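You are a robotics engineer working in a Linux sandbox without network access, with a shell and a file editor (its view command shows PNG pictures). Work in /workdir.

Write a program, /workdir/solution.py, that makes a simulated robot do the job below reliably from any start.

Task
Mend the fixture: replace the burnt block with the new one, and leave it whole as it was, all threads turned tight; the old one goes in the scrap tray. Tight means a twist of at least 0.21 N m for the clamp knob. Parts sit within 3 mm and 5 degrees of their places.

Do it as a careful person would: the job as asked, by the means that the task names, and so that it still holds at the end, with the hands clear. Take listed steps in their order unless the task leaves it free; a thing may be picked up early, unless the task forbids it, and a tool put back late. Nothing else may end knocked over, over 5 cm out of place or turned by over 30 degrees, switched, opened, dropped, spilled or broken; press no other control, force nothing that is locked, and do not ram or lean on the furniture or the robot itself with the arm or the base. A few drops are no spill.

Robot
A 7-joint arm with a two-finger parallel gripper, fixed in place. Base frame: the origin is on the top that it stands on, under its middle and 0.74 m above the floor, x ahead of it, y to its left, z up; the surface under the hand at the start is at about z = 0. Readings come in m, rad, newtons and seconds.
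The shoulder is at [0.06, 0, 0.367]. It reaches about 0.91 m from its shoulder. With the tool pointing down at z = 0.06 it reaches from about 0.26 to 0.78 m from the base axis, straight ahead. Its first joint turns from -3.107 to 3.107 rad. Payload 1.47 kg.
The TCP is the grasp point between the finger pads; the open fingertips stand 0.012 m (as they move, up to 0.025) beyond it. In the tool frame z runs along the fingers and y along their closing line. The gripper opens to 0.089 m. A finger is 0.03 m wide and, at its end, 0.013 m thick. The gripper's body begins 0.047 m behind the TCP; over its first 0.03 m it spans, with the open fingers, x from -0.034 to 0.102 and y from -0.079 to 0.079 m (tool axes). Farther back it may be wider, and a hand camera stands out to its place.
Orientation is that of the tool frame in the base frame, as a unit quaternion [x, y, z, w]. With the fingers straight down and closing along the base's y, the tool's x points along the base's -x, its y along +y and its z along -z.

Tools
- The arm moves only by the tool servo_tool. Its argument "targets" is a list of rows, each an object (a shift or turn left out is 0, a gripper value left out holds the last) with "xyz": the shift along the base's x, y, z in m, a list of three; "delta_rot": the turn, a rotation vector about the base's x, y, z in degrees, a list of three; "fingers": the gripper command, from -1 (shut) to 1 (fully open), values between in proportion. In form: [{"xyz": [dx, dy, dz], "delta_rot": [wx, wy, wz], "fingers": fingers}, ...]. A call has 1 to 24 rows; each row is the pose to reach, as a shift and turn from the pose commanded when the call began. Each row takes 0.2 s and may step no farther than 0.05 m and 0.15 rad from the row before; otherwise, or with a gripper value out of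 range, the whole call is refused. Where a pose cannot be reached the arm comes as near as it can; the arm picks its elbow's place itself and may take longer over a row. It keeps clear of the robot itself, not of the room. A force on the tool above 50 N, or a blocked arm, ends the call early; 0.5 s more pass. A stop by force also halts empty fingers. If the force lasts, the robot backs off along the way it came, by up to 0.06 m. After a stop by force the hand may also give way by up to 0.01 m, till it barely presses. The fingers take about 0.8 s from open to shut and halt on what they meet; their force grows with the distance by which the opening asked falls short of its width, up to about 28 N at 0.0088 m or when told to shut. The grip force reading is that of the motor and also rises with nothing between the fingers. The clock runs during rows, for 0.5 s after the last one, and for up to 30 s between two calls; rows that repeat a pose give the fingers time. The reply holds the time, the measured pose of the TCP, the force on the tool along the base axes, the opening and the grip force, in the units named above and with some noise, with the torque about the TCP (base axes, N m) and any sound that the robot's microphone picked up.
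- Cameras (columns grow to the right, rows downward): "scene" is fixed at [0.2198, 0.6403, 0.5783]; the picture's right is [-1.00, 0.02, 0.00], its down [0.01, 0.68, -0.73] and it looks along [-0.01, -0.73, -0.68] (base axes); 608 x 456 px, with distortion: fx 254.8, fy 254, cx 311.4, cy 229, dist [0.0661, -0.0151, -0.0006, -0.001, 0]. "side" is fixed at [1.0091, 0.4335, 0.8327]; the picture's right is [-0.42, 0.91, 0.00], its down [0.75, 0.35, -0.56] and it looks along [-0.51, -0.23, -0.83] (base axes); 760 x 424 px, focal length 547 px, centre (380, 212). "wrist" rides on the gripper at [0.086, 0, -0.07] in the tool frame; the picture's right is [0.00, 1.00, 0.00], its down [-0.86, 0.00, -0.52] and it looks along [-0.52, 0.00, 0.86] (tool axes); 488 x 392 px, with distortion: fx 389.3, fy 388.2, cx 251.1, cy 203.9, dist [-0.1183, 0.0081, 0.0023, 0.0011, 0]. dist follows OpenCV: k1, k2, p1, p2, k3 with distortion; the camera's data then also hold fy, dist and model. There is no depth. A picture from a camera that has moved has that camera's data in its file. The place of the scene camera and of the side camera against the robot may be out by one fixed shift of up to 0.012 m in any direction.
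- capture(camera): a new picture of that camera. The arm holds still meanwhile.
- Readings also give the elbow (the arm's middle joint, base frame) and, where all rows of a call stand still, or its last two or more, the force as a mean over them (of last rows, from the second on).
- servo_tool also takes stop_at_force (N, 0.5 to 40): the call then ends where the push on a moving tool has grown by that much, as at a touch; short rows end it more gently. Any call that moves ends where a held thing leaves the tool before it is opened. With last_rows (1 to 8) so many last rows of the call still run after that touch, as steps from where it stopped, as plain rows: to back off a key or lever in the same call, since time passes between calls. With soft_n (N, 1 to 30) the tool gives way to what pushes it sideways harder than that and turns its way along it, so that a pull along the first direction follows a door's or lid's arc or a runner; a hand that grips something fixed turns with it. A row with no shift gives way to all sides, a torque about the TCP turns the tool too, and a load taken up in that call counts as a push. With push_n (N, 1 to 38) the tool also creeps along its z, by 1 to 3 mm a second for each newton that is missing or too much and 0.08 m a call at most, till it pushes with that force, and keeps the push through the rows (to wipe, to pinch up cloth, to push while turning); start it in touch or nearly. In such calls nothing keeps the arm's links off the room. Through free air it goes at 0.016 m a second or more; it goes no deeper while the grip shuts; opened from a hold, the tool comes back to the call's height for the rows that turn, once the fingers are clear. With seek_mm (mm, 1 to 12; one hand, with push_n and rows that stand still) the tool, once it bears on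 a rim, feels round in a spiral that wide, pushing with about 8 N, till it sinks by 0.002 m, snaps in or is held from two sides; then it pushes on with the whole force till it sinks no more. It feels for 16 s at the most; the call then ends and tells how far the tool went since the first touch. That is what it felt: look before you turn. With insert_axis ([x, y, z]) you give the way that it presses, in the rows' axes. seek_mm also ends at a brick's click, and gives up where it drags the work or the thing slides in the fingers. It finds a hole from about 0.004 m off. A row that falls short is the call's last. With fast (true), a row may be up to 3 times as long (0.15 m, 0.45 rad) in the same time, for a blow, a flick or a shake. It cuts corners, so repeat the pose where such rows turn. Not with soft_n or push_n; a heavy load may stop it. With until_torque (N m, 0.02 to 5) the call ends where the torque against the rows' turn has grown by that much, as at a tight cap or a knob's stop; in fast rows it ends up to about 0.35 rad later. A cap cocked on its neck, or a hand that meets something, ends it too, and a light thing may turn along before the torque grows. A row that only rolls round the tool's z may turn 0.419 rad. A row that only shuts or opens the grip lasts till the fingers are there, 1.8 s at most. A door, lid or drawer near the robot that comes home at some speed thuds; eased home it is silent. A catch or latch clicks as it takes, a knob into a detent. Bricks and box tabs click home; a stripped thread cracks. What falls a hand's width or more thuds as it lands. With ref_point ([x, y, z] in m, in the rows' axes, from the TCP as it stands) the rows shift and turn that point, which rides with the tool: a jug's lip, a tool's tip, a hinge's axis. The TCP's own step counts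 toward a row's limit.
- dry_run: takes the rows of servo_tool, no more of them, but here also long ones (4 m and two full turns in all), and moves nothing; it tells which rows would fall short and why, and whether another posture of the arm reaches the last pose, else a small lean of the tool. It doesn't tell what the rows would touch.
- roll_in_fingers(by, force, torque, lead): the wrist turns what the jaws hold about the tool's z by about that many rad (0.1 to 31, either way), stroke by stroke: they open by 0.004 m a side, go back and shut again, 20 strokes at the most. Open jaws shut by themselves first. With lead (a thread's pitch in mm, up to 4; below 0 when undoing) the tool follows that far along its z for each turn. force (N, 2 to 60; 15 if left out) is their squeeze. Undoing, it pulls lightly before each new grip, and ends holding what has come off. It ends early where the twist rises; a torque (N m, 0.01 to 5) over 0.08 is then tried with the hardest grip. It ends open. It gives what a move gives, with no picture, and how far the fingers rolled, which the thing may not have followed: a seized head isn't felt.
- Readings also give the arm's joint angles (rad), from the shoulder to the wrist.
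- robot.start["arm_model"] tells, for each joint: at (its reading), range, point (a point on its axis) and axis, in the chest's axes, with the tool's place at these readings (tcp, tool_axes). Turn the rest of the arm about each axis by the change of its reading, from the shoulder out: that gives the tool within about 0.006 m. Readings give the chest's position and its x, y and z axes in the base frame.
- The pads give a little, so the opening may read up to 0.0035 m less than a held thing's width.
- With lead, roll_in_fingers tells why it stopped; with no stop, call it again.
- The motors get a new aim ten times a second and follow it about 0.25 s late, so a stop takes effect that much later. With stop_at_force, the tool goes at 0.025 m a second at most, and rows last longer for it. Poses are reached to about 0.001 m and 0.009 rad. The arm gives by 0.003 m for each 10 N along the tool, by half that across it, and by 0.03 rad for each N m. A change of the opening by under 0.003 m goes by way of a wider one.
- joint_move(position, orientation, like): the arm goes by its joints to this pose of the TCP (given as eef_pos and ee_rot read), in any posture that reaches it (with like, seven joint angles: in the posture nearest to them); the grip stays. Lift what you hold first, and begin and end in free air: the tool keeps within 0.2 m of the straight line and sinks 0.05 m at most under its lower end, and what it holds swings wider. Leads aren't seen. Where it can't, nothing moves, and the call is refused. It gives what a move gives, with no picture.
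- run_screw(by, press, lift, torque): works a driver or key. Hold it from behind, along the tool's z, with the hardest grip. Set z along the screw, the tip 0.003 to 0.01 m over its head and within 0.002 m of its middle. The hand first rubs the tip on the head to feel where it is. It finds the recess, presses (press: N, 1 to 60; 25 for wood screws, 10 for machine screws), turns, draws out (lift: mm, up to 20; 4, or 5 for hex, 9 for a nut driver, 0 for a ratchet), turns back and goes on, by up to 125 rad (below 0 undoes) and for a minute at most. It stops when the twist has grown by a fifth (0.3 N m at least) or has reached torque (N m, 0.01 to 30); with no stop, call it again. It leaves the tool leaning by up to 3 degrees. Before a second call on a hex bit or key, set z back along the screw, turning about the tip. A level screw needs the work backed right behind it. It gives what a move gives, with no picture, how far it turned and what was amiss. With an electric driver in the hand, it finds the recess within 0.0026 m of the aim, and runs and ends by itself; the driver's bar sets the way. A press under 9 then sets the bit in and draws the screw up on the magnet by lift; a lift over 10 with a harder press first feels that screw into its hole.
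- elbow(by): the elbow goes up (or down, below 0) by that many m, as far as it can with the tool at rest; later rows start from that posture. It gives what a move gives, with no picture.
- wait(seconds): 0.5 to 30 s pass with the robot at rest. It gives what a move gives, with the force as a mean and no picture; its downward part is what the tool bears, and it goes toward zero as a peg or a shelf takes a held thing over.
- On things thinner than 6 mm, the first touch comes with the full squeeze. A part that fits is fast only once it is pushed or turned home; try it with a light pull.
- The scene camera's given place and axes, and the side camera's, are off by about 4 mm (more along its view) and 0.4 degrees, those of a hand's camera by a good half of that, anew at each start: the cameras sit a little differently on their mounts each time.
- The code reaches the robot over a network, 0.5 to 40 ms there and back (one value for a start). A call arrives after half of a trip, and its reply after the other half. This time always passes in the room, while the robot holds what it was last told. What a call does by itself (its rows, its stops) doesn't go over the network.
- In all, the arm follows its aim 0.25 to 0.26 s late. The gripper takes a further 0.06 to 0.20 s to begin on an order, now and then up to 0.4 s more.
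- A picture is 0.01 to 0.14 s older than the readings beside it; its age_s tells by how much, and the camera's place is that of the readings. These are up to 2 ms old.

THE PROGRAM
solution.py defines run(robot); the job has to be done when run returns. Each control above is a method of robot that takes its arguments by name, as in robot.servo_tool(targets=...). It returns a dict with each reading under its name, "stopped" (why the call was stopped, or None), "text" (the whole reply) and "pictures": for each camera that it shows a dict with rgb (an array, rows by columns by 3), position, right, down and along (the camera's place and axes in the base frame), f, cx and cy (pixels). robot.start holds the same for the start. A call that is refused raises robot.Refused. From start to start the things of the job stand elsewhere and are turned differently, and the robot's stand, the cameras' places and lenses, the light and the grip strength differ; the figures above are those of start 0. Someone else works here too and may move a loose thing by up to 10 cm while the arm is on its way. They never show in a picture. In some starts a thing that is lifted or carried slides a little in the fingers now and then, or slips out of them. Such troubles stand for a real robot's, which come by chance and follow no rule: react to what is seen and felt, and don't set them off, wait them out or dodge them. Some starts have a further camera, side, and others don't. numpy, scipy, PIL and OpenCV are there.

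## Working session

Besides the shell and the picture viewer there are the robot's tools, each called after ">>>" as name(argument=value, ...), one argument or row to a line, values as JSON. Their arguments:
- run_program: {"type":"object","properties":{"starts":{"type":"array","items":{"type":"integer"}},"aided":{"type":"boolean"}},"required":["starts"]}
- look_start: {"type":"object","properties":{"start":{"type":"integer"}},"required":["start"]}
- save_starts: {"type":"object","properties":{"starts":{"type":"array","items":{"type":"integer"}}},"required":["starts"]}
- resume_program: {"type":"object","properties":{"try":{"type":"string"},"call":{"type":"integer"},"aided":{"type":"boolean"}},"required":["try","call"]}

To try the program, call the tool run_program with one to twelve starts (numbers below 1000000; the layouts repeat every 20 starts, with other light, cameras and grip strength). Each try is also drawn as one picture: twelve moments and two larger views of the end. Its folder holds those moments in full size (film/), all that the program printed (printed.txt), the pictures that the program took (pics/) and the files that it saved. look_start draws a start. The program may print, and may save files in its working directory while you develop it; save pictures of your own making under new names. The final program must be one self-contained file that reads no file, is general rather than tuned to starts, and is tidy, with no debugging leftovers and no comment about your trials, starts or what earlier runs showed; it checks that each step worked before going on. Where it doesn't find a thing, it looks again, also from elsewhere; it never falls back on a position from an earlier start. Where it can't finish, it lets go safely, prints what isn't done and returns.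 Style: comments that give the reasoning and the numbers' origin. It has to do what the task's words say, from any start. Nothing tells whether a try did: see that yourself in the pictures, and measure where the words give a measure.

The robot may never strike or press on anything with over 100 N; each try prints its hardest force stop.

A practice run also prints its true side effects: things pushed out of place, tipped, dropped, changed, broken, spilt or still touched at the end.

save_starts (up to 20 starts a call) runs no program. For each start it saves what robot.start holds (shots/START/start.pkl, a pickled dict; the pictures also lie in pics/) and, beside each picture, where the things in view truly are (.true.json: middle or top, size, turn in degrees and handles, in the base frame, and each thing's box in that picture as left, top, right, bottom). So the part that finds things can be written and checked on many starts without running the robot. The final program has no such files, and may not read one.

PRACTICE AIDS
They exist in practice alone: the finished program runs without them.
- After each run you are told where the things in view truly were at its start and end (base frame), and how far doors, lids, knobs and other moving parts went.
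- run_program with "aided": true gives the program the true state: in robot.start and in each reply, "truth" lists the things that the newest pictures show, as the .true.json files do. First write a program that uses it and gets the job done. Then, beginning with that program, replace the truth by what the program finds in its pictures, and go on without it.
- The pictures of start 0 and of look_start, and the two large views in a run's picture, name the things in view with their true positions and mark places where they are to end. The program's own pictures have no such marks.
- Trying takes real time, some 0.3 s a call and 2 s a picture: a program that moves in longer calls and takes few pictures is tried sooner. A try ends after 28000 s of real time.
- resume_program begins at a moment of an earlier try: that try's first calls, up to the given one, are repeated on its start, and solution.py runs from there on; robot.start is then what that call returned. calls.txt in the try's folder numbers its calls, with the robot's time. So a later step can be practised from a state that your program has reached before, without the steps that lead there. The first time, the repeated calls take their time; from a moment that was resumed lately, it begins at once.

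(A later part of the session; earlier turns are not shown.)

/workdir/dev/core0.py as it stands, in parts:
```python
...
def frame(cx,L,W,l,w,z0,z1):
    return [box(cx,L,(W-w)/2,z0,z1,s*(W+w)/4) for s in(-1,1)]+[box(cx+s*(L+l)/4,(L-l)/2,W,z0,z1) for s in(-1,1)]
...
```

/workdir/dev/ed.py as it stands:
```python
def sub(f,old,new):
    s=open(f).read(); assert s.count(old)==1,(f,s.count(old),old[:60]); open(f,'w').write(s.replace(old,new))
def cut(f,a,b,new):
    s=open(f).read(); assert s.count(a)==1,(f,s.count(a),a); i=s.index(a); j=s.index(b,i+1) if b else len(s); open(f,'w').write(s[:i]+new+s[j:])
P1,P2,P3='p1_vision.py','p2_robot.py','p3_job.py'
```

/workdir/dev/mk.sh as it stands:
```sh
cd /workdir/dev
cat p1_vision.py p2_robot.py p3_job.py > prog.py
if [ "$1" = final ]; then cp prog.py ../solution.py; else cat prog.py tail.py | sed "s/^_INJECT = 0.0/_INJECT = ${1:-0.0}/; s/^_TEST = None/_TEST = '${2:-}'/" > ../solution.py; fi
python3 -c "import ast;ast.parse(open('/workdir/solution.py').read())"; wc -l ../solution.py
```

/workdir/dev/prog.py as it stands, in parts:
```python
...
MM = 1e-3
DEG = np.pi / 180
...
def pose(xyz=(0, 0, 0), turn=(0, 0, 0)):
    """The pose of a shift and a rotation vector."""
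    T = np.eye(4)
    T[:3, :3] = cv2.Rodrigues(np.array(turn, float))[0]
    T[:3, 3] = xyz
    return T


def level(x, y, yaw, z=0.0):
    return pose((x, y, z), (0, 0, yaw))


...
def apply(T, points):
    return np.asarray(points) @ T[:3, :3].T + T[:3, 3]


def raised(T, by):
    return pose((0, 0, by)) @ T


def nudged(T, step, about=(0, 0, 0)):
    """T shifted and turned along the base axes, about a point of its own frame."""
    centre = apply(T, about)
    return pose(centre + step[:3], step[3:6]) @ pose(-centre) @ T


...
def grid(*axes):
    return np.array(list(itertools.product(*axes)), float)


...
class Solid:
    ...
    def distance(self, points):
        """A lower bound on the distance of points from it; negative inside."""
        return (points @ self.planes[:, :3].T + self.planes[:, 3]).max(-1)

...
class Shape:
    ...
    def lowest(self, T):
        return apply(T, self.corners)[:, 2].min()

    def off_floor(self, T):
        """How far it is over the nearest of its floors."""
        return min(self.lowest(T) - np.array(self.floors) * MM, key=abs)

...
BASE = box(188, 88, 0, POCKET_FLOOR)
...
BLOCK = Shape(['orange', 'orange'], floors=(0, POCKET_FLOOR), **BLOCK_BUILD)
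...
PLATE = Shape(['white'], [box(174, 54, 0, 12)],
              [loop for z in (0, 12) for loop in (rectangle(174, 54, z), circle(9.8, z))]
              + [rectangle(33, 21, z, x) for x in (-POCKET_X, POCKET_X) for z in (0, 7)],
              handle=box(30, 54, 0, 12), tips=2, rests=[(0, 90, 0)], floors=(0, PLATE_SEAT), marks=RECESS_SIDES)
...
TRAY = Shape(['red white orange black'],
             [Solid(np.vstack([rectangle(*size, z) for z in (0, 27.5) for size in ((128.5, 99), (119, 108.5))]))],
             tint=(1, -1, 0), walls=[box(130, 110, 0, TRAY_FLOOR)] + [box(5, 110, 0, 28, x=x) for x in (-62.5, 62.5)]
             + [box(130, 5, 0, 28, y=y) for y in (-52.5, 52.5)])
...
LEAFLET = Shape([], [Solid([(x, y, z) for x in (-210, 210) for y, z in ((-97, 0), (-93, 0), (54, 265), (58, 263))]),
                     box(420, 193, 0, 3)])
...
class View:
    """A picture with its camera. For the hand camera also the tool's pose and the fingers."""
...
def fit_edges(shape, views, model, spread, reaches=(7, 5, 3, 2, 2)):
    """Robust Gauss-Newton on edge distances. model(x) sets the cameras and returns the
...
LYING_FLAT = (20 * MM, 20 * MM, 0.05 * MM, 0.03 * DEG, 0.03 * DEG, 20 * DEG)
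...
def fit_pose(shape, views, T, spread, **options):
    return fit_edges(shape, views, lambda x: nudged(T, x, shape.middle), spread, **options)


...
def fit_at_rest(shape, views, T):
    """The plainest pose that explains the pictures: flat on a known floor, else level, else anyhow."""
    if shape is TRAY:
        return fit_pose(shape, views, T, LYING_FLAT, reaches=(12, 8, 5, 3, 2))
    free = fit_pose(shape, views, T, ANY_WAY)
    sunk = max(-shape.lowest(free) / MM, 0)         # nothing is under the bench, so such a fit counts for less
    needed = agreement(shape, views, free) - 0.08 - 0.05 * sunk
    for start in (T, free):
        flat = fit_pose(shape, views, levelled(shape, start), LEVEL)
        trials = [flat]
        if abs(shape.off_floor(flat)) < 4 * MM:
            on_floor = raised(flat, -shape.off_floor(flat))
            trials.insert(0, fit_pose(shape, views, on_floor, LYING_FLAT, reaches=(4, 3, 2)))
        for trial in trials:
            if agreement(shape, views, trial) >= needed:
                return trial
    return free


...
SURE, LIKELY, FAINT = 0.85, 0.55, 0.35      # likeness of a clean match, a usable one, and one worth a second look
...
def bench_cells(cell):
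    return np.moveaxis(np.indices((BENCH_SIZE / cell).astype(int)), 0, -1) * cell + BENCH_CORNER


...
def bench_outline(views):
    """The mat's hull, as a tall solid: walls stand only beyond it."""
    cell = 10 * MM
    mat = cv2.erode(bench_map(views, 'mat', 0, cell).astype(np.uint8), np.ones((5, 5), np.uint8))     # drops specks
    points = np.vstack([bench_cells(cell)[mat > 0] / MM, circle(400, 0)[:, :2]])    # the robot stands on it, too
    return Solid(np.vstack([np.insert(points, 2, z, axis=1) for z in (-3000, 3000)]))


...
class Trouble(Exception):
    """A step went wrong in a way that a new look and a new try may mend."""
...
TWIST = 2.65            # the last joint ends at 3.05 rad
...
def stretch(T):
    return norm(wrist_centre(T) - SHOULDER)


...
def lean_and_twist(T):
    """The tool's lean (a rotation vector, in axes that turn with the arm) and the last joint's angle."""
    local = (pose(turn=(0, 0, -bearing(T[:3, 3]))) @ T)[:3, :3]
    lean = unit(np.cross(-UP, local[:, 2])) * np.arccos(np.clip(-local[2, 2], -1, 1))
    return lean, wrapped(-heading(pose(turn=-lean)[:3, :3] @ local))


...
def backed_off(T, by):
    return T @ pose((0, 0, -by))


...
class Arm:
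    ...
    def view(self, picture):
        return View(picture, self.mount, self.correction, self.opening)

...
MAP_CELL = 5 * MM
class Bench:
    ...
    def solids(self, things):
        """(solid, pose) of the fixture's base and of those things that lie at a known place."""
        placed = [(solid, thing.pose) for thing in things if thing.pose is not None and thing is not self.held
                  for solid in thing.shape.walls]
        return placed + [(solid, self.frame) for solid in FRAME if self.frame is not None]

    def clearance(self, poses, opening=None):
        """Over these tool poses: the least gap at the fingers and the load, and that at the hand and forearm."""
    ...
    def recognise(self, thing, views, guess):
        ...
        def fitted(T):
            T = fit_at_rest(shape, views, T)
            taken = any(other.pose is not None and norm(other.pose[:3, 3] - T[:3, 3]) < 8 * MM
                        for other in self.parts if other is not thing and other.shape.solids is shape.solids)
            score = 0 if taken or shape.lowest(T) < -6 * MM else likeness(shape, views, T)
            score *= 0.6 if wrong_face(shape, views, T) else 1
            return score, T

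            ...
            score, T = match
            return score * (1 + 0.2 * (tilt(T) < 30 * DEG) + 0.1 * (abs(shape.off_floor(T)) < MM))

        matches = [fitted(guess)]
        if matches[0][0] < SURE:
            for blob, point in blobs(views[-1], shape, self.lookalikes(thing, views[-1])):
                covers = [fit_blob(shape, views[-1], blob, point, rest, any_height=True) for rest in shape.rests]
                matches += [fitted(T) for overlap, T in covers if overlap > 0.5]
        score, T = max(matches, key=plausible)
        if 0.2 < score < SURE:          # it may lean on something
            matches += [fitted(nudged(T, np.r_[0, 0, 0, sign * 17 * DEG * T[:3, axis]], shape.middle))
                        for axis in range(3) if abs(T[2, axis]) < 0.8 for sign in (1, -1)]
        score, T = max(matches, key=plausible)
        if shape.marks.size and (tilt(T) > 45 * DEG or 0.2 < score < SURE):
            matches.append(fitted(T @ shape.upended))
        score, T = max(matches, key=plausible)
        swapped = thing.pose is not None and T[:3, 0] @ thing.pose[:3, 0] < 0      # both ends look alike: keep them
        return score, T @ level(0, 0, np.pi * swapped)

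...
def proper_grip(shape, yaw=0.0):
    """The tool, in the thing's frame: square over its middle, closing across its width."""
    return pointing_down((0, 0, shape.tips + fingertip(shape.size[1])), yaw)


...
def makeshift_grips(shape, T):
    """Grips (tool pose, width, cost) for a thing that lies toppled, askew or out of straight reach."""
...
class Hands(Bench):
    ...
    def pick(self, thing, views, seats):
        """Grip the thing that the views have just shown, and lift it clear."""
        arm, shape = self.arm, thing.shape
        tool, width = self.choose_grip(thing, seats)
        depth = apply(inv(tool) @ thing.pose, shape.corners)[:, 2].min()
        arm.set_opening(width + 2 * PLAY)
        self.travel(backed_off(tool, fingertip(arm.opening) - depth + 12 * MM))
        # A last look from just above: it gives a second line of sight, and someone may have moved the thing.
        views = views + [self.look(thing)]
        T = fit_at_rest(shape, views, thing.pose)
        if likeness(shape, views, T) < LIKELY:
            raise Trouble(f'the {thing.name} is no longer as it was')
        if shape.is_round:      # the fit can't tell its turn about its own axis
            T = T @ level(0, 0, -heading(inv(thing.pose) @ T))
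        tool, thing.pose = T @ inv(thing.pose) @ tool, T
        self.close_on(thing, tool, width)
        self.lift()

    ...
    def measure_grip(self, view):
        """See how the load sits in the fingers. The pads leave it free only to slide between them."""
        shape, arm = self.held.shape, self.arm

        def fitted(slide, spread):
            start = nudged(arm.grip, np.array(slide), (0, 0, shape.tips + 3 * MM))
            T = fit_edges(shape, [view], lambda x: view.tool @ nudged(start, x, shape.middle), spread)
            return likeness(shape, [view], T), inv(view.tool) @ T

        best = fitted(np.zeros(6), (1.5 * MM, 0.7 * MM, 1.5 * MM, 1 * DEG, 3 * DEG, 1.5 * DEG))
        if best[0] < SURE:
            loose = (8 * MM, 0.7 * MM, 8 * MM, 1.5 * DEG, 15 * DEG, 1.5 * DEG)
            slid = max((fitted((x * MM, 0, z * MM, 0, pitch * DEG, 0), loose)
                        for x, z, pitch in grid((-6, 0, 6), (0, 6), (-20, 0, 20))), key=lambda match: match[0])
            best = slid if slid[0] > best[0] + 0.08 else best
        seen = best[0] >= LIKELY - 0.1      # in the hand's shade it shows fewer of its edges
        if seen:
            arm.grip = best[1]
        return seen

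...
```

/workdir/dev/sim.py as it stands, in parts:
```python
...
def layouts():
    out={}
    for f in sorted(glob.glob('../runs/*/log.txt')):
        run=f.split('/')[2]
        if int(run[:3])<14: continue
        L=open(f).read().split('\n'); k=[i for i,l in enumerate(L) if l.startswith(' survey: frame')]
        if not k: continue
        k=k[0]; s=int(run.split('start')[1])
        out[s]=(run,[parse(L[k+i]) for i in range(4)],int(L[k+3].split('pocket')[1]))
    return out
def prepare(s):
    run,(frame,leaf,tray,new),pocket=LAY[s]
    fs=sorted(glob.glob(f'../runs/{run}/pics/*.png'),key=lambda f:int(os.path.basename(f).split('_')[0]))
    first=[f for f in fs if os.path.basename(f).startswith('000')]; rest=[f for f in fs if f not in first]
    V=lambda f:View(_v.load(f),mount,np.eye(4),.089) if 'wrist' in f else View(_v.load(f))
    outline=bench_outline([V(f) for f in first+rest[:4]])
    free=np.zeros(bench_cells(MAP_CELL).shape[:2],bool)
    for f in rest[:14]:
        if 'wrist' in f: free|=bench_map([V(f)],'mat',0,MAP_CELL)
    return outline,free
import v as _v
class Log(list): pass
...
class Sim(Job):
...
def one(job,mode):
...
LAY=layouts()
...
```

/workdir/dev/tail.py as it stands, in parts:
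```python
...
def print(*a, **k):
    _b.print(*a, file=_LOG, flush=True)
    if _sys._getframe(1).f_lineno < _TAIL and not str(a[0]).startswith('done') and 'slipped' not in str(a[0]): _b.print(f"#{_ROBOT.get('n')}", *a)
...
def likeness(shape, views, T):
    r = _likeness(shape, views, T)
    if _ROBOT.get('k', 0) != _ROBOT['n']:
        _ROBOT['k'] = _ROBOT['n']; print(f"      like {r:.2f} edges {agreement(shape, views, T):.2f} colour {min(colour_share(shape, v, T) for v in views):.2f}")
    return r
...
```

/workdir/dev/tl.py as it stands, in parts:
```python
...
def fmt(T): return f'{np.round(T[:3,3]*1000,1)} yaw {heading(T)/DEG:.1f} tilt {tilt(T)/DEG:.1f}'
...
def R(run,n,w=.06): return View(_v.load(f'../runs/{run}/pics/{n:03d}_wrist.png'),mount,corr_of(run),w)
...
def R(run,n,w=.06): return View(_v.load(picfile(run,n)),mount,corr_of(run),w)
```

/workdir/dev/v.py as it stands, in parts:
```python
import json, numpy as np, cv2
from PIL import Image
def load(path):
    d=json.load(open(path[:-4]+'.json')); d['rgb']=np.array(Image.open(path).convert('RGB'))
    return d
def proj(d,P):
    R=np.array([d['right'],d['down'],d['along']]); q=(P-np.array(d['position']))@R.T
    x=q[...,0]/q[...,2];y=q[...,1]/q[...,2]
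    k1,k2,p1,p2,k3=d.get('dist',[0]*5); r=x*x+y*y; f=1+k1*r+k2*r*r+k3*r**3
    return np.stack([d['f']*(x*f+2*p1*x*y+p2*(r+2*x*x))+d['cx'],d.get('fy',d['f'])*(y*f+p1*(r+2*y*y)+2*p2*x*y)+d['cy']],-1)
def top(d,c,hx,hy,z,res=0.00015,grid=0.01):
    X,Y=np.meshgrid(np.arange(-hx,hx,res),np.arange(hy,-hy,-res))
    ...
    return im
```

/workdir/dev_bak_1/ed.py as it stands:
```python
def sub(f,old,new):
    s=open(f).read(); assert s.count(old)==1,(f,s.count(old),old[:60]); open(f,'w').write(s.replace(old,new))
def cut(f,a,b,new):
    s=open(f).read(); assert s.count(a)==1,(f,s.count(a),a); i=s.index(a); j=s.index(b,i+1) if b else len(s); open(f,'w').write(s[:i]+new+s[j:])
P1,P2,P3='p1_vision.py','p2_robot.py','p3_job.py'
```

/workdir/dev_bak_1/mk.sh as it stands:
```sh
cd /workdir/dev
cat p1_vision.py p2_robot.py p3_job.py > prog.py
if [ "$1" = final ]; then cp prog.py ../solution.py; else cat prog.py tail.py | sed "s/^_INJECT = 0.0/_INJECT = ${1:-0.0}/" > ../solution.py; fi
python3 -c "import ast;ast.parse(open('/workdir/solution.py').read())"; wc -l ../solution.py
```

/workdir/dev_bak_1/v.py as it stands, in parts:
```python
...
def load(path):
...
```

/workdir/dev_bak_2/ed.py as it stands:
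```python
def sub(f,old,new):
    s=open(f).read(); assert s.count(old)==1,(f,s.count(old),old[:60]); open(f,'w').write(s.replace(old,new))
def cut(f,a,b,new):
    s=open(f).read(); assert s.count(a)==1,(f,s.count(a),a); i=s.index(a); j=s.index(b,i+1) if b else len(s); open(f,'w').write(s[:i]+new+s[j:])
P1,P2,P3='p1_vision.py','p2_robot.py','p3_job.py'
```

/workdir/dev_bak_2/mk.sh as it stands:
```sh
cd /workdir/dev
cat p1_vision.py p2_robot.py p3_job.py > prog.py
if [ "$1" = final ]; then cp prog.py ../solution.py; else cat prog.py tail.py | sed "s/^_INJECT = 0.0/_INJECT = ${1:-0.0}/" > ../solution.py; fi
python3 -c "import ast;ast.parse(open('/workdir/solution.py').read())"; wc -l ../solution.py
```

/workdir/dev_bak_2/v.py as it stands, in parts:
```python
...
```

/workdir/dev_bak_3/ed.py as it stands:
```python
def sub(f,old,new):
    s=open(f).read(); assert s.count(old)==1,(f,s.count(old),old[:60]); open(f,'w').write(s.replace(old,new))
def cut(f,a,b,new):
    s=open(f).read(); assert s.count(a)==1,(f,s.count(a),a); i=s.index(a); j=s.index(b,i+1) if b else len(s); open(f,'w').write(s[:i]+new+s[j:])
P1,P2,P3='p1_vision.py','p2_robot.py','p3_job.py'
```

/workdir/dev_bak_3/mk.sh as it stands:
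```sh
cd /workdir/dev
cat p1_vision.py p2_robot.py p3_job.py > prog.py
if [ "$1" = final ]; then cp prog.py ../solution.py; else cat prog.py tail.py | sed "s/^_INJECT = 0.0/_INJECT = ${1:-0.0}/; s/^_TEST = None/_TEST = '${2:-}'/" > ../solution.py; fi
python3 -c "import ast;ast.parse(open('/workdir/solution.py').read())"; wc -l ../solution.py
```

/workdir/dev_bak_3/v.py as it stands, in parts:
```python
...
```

View /tmp/a.png

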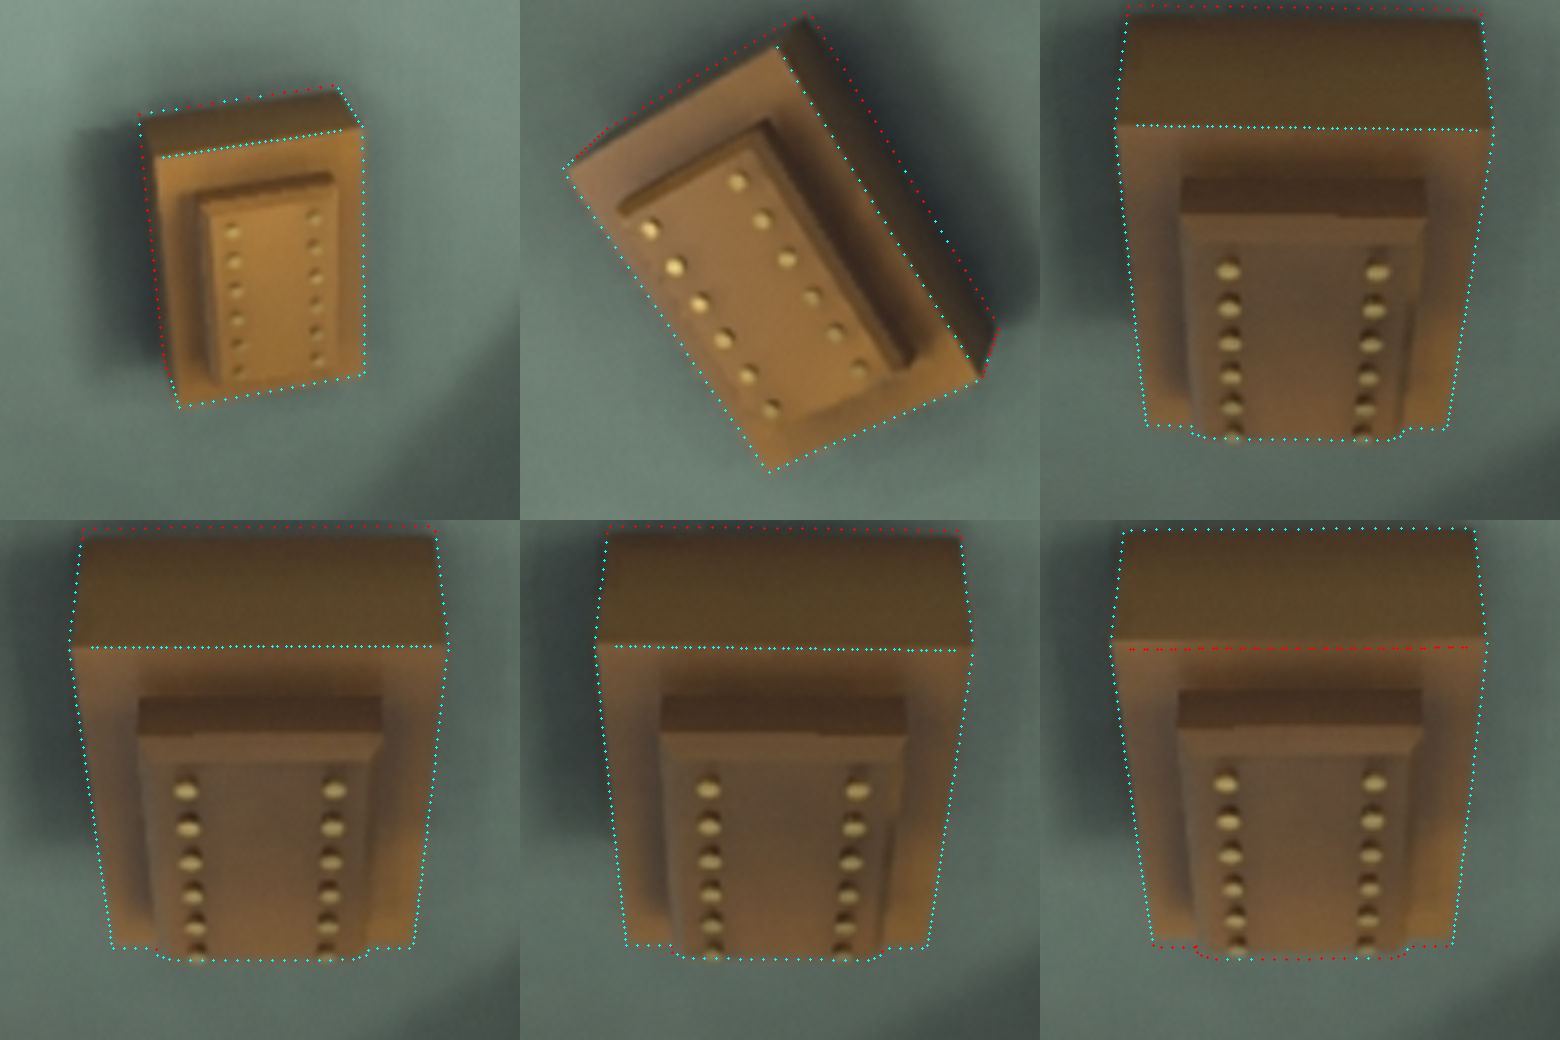

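```bash
cd /workdir/dev; cat /tmp/sim2.txt | cut -c1-260; cat > /tmp/e7.py <<'EOF'
import sys,re; sys.path.insert(0,'.')
from ed import *
sub(P1,"""        if abs(shape.off_floor(flat)) < 4 * MM:
            on_floor = raised(flat, -shape.off_floor(flat))
""","""        if abs(shape.off_floor(flat)) < 4 * MM or shape.lowest(flat) < 0:
            sight = views[-1].pose[:3, 3] - flat[:3, 3]
            on_floor = pose(-shape.off_floor(flat) * sight / sight[2]) @ flat
""")
sub(P3,"""        if likeness(shape, views, T) < LIKELY:
            raise Trouble(f'the {thing.name} is no longer as it was')
""","""        if likeness(shape, views, T) < LIKELY:      # lines of sight can miss each other by 1 mm: the close one counts
            T = fit_pose(shape, views[-1:], thing.pose, LYING_FLAT)
            if likeness(shape, views[-1:], T) < LIKELY or norm(T[:3, 3] - thing.pose[:3, 3]) > 3 * MM:
                raise Trouble(f'the {thing.name} is no longer as it was')
""")
EOF
python3 /tmp/e7.py; cd ..; bash dev/mk.sh 0.0 near; cd dev; cat > t13.py <<'EOF'
from tl import *
run='034_start16'
T=level(.2487,.0199,-50.7*DEG)
for n in (130,133,135,138,145,148,154,157,163,166,169,172,180,184):
    v=R(run,n); T1=fit_at_rest(BLOCK,[v],T); print(n,fmt(T1),round(likeness(BLOCK,[v],T1),2))
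for n in (141,151,176,187):
    v=R(run,n,.05); T1=fit_pose(BLOCK,[v],T,LYING_FLAT); print(n,fmt(T1),round(likeness(BLOCK,[v],T1),2))
EOF
python3 t13.py
```

```text
1832 ../solution.py
130 [247.9  19.6  -0. ] yaw -50.5 tilt 0.0 0.71
133 [249.4  20.2  -0. ] yaw -50.8 tilt 0.0 0.6
135 [249.3  19.7  -0. ] yaw -50.6 tilt 0.0 0.68
138 [248.   19.8  -0. ] yaw -50.6 tilt 0.0 0.73
145 [249.3  20.   -0. ] yaw -50.8 tilt 0.0 0.62
148 [247.9  19.8  -0. ] yaw -50.4 tilt 0.0 0.71
154 [249.1  20.   -0. ] yaw -50.7 tilt 0.0 0.62
157 [248.2  19.7  -0. ] yaw -50.5 tilt 0.0 0.73
163 [249.1  19.9  -0. ] yaw -50.8 tilt 0.0 0.58
166 [248.3  19.6  -0. ] yaw -50.3 tilt 0.0 0.69
169 [248.1  19.5  -0. ] yaw -50.4 tilt 0.0 0.74
172 [249.1  19.9  -0. ] yaw -50.8 tilt 0.0 0.56
180 [249.2  20.2  -0. ] yaw -50.8 tilt 0.0 0.63
184 [248.1  19.9  -0. ] yaw -50.5 tilt 0.0 0.72
141 [248.1  18.8  -0. ] yaw -50.8 tilt 0.0 0.86
151 [248.2  18.3  -0. ] yaw -50.8 tilt 0.0 0.86
176 [248.   18.8  -0. ] yaw -50.9 tilt 0.0 0.86
187 [247.8  18.8  -0. ] yaw -51.0 tilt 0.0 0.86
```

>>> run_program(
  starts=[16],
  aided=true,
)

```text
start 16: the program ran to its end; ended at 522 s after 204 calls; force stops 0; side effects: none; picture: runs/035_start16/film.png
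truly, at the start (base frame, m): block middle [0.428, -0.25, 0.026], turned 0.0 degrees; block middle [0.297, -0.206, 0.01], turned -3.0 degrees; guide plate middle [0.48, -0.25, 0.036], turned 0.0 degrees; clamp knob middle [0.48, -0.25, 0.057], turned 0.0 degrees; burnt block middle [0.532, -0.25, 0.026], turned 0.0 degrees; scrap top [0.685, -0.294, 0.004], turned -1.0 degrees; exchange stand middle [0.195, -0.237, 0.005], turned -32.0 degrees
truly, at the end (base frame, m): block middle [0.428, -0.25, 0.026], turned 0.0 degrees; block middle [0.532, -0.25, 0.026], turned 0.0 degrees; guide plate middle [0.48, -0.38, 0.006], turned 0.0 degrees; clamp knob middle [0.48, -0.141, 0.015], turned -14.0 degrees; burnt block middle [0.684, -0.295, 0.014], turned -2.0 degrees; scrap top [0.685, -0.294, 0.004], turned -1.0 degrees; scrap tray middle [0.685, -0.294, 0.014], turned -1.0 degrees; fixture leaflet middle [0.578, 0.094, 0.133], turned 1.0 degrees
placed 0.19
#135 the new block is no longer as it was; trying again
#142 the hand did not get to [0.243 0.078 0.053]: no way there is clear; trying again
placed 0.172
#203 Stopped: 'Job' object has no attribute 'torque'. Not done: .
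cpu 75 calls 204
```

```bash
cd /workdir; for i in $(seq 55); do pgrep -f "sim.py move" >/dev/null || break; sleep 10; done; cut -c1-260 /tmp/sim2.txt
```

```text
57 starts [(('knob off', 0), 285), (('plate off', 1), 285), (('scrap', 1), 285), (('knob', 1), 278), (('plate', 1), 231), (('new', 1), 207), (('new', 2), 72), (('plate', 2), 48), (('new', 'FAIL'), 6), (('knob', 2), 1)]
(6, 22, 'new', False) move[778, -20]t0d101 !the fingers have no room at the ne !the fingers have no room at the ne !the fingers have no room at the ne !the fingers have no room at the ne !the fingers have no room at the ne !the fingers have no room at the ne !
(46, 22, 'new', False) move[730, -39]t0d55 !the fingers have no room at the ne !the fingers have no room at the ne !the fingers have no room at the ne !the fingers have no room at the ne !the fingers have no room at the ne !the fingers have no room at the ne !
(46, 23, 'new', False) move[678, -17]t0d3 !the hand did not get to [ 0.683 -0 !the hand did not get to [ 0.683 -0 !the hand did not get to [ 0.683 -0 !the hand did not get to [ 0.683 -0 !the hand did not get to [ 0.683 -0 !the hand did not get to [ 0.683 -0 !t
(66, 20, 'new', False) move[709, -54]t0d37 !the fingers have no room at the ne !the fingers have no room at the ne !the fingers have no room at the ne !the fingers have no room at the ne !the fingers have no room at the ne !the fingers have no room at the ne !
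(66, 23, 'new', False) move[698, -35]t0d26 !the hand did not get to [ 0.7   -0 !the hand did not get to [ 0.7   -0 !the hand did not get to [ 0.7   -0 !the hand did not get to [ 0.7   -0 !the hand did not get to [ 0.7   -0 !the hand did not get to [ 0.7   -0 !
(106, 20, 'new', False) move[765, -20]t0d84 !the fingers have no room at the ne !the fingers have no room at the ne !the fingers have no room at the ne !the fingers have no room at the ne !the fingers have no room at the ne !the fingers have no room at the ne 
```

```bash
cd /workdir/dev; cat > t14.py <<'EOF'
from sim import *
for s,seed in((6,22),(46,22),(46,23),(66,20),(66,23),(106,20)):
    job=Sim(s,prepare(s)); job.rng=np.random.default_rng(seed*100003+s)
    r=one(job,'move'); t=job.new
    print(s,seed,fmt(t.pose),'leaf',fmt(job.leaflet.pose),r[-1][1],'tool',fmt(job.arm.tool))
    rows=[]
    for tool,w,c in [(t.pose@proper_grip(BLOCK,y),.03,0) for y in (0,np.pi)]+list(makeshift_grips(BLOCK,t.pose)):
        l,tw=lean_and_twist(tool)
        cl=np.min([job.clearance([backed_off(tool,b)],w+.02) for b in (0,.03)],0)
        if abs(tw)<TWIST and stretch(tool)<.655 and cl[0]>0: rows.append((round(cl[1]*1000),round(stretch(tool),3),np.round(l/DEG).tolist(),round(tw,1),w))
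    for x in sorted(set(map(str,rows)),key=lambda a:-eval(a,{'np':np})[0])[:4]: print('    ',x.replace('np.float64',''))
EOF
export OMP_NUM_THREADS=1 OPENBLAS_NUM_THREADS=1; python3 t14.py
```

```text
6 22 [778.5 -19.5   0. ] yaw -11.4 tilt 0.0 leaf [442.7 -23.2   0. ] yaw 176.3 tilt 0.0 False tool [765.4 -40.8 190. ] yaw -121.6 tilt 180.0
     (-8, (0.655), [-8.0, 1.0, 0.0], (1.7), (0.044))
     (-8, (0.655), [-8.0, 1.0, 0.0], (-1.4), (0.044))
     (-11, (0.653), [-8.0, 1.0, 0.0], (-1.4), (0.044))
     (-11, (0.653), [-8.0, 1.0, 0.0], (1.7), (0.044))
46 22 [729.6 -38.6   0. ] yaw 36.6 tilt 0.0 leaf [438.9 -22.7   0. ] yaw 174.9 tilt 0.0 False tool [750.5 -52.2 190. ] yaw -33.3 tilt 180.0
     (-7, (0.651), [-10.0, 11.0, 0.0], (2.4), (0.03))
     (-7, (0.651), [-10.0, 11.0, 0.0], (-0.7), (0.03))
     (-11, (0.646), [-10.0, 11.0, 0.0], (-0.7), (0.03))
     (-11, (0.646), [-10.0, 11.0, 0.0], (2.4), (0.03))
46 23 [678.4 -16.9   0. ] yaw 9.4 tilt 0.0 leaf [438.9 -22.7   0. ] yaw 174.9 tilt 0.0 False tool [700.4  -5.  190. ] yaw 28.4 tilt 180.0
     (5, (0.655), [54.0, 12.0, -0.0], (-1.8), (0.044))
     (4, (0.608), [34.0, 8.0, -0.0], (1.4), (0.044))
     (2, (0.65), [54.0, 11.0, -0.0], (-1.8), (0.044))
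     (1, (0.632), [44.0, 10.0, -0.0], (-1.8), (0.044))
66 20 [708.8 -54.    0. ] yaw 14.0 tilt 0.0 leaf [437.4 -29.4   0. ] yaw 176.3 tilt 0.0 False tool [729.3 -68.3 190. ] yaw -34.8 tilt 180.0
     (-2, (0.653), [33.0, 12.0, -0.0], (1.2), (0.044))
     (-2, (0.653), [33.0, 12.0, -0.0], (-1.9), (0.044))
     (-6, (0.65), [33.0, 11.0, -0.0], (1.2), (0.044))
     (-6, (0.65), [33.0, 11.0, -0.0], (-1.9), (0.044))
66 23 [697.6 -35.2   0. ] yaw 5.5 tilt 0.0 leaf [437.4 -29.4   0. ] yaw 176.3 tilt 0.0 False tool [722.5 -36.5 190. ] yaw -3.2 tilt 180.0
     (20, (0.644), [44.0, 8.0, -0.0], (-1.8), (0.044))
     (15, (0.64), [44.0, 8.0, -0.0], (-1.7), (0.044))
     (6, (0.636), [44.0, 7.0, -0.0], (-1.7), (0.044))
     (2, (0.621), [34.0, 6.0, -0.0], (-1.7), (0.044))
106 20 [764.9 -20.2   0. ] yaw -9.3 tilt 0.0 leaf [445.8 -26.7   0. ] yaw 175.6 tilt 0.0 False tool [766.9 -22.  140. ] yaw -42.9 tilt 180.0
     (31, (0.653), [-15.0, 2.0, 0.0], (-1.4), (0.044))
     (31, (0.651), [-15.0, 2.0, 0.0], (1.7), (0.044))
     (31, (0.651), [-15.0, 2.0, 0.0], (-1.4), (0.044))
     (31, (0.653), [-15.0, 2.0, 0.0], (1.7), (0.044))
```

```bash
cd /workdir/dev; export OMP_NUM_THREADS=1 OPENBLAS_NUM_THREADS=1; nohup python3 sim.py drop 0 3 > /tmp/sim3.txt 2>&1 &
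cd /workdir; bash dev/mk.sh
```

```text
1832 ../solution.py
```

>>> run_program(
  starts=[1015,1010,1030,1035],
  aided=true,
)

```text
start 1015: the program ran to its end; ended at 708 s after 262 calls; force stops 0; side effects: none; picture: runs/036_start1015/film.png
truly, at the start (base frame, m): block middle [0.409, 0.197, 0.026], turned 45.0 degrees; block middle [0.505, 0.058, 0.01], turned 44.0 degrees; guide plate middle [0.445, 0.233, 0.036], turned 45.0 degrees; clamp knob middle [0.445, 0.233, 0.057], turned 45.0 degrees; burnt block middle [0.482, 0.27, 0.026], turned 45.0 degrees; scrap top [0.653, 0.365, 0.004], turned 19.0 degrees
truly, at the end (base frame, m): block middle [0.408, 0.197, 0.026], turned 45.0 degrees; block middle [0.482, 0.27, 0.026], turned 45.0 degrees; guide plate middle [0.445, 0.233, 0.036], turned 44.0 degrees; clamp knob middle [0.445, 0.233, 0.057], turned -44.0 degrees; burnt block middle [0.654, 0.366, 0.014], turned 19.0 degrees; scrap top [0.653, 0.365, 0.004], turned 19.0 degrees; fixture leaflet middle [0.326, 0.505, 0.133], turned 45.0 degrees; scrap tray middle [0.653, 0.365, 0.014], turned 19.0 degrees
#115 the new block is no longer as it was; trying again
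#158 LOST guide plate z 0.065
#261 The fixture is mended; the knob took 0.37 N m.
cpu 70 calls 262

start 1010: the program ran to its end; ended at 782 s after 288 calls; force stops 0; side effects: none; picture: runs/036_start1010/film.png
truly, at the start (base frame, m): block middle [0.409, 0.197, 0.026], turned 45.0 degrees; block middle [0.282, 0.056, 0.01], turned -119.0 degrees; guide plate middle [0.445, 0.233, 0.036], turned 45.0 degrees; clamp knob middle [0.445, 0.233, 0.057], turned 45.0 degrees; burnt block middle [0.482, 0.27, 0.026], turned 45.0 degrees; scrap top [0.67, 0.339, 0.004], turned 72.0 degrees
truly, at the end (base frame, m): block middle [0.409, 0.197, 0.026], turned 45.0 degrees; block middle [0.483, 0.27, 0.026], turned -135.0 degrees; guide plate middle [0.446, 0.233, 0.036], turned 45.0 degrees; clamp knob middle [0.445, 0.233, 0.057], turned -45.0 degrees; burnt block middle [0.67, 0.337, 0.014], turned 72.0 degrees; scrap top [0.67, 0.339, 0.004], turned 72.0 degrees; fixture leaflet middle [0.351, 0.521, 0.133], turned 63.0 degrees; scrap tray middle [0.67, 0.339, 0.014], turned 72.0 degrees; exchange stand middle [0.2, 0.144, 0.005], turned 22.0 degrees
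#128 LOST new block z 0.015
#157 the guide plate is no longer as it was; trying again
#196 the guide plate did not go in; trying again
#287 The fixture is mended; the knob took 0.37 N m.
cpu 89 calls 288

start 1030: the program ran to its end; ended at 688 s after 245 calls; force stops 0; side effects: none; picture: runs/036_start1030/film.png
truly, at the start (base frame, m): block middle [0.409, 0.197, 0.026], turned 45.0 degrees; block middle [0.282, 0.056, 0.01], turned -119.0 degrees; guide plate middle [0.445, 0.233, 0.036], turned 45.0 degrees; clamp knob middle [0.445, 0.233, 0.057], turned 45.0 degrees; burnt block middle [0.482, 0.27, 0.026], turned 45.0 degrees; scrap top [0.67, 0.339, 0.004], turned 72.0 degrees
truly, at the end (base frame, m): block middle [0.409, 0.197, 0.026], turned 45.0 degrees; block middle [0.482, 0.27, 0.026], turned -135.0 degrees; guide plate middle [0.445, 0.234, 0.036], turned 44.0 degrees; clamp knob middle [0.445, 0.233, 0.057], turned -42.0 degrees; burnt block middle [0.672, 0.339, 0.014], turned 72.0 degrees; scrap top [0.67, 0.339, 0.004], turned 72.0 degrees; fixture leaflet middle [0.351, 0.521, 0.133], turned 63.0 degrees; scrap tray middle [0.67, 0.339, 0.014], turned 72.0 degrees
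#244 The fixture is mended; the knob took 0.36 N m.
cpu 60 calls 245

start 1035: the program ran to its end; ended at 681 s after 260 calls; force stops 0; side effects: none; picture: runs/036_start1035/film.png
truly, at the start (base frame, m): block middle [0.409, 0.197, 0.026], turned 45.0 degrees; block middle [0.505, 0.058, 0.01], turned 44.0 degrees; guide plate middle [0.445, 0.233, 0.036], turned 45.0 degrees; clamp knob middle [0.445, 0.233, 0.057], turned 45.0 degrees; burnt block middle [0.482, 0.27, 0.026], turned 45.0 degrees; scrap top [0.653, 0.365, 0.004], turned 19.0 degrees
truly, at the end (base frame, m): block middle [0.409, 0.197, 0.026], turned 45.0 degrees; block middle [0.483, 0.27, 0.026], turned 45.0 degrees; guide plate middle [0.447, 0.234, 0.036], turned 45.0 degrees; clamp knob middle [0.445, 0.233, 0.057], turned -46.0 degrees; burnt block middle [0.654, 0.366, 0.014], turned 19.0 degrees; scrap top [0.653, 0.365, 0.004], turned 19.0 degrees; fixture leaflet middle [0.326, 0.505, 0.133], turned 45.0 degrees; scrap tray middle [0.653, 0.365, 0.014], turned 19.0 degrees; exchange stand middle [0.187, 0.206, 0.005], turned 48.0 degrees
#259 The fixture is mended; the knob took 0.37 N m.
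cpu 54 calls 260
```

```bash
cd /workdir; for i in $(seq 56); do pgrep -f "sim.py drop" >/dev/null || break; sleep 10; done; cut -c1-300 /tmp/sim3.txt
```

```text
(no output)
```

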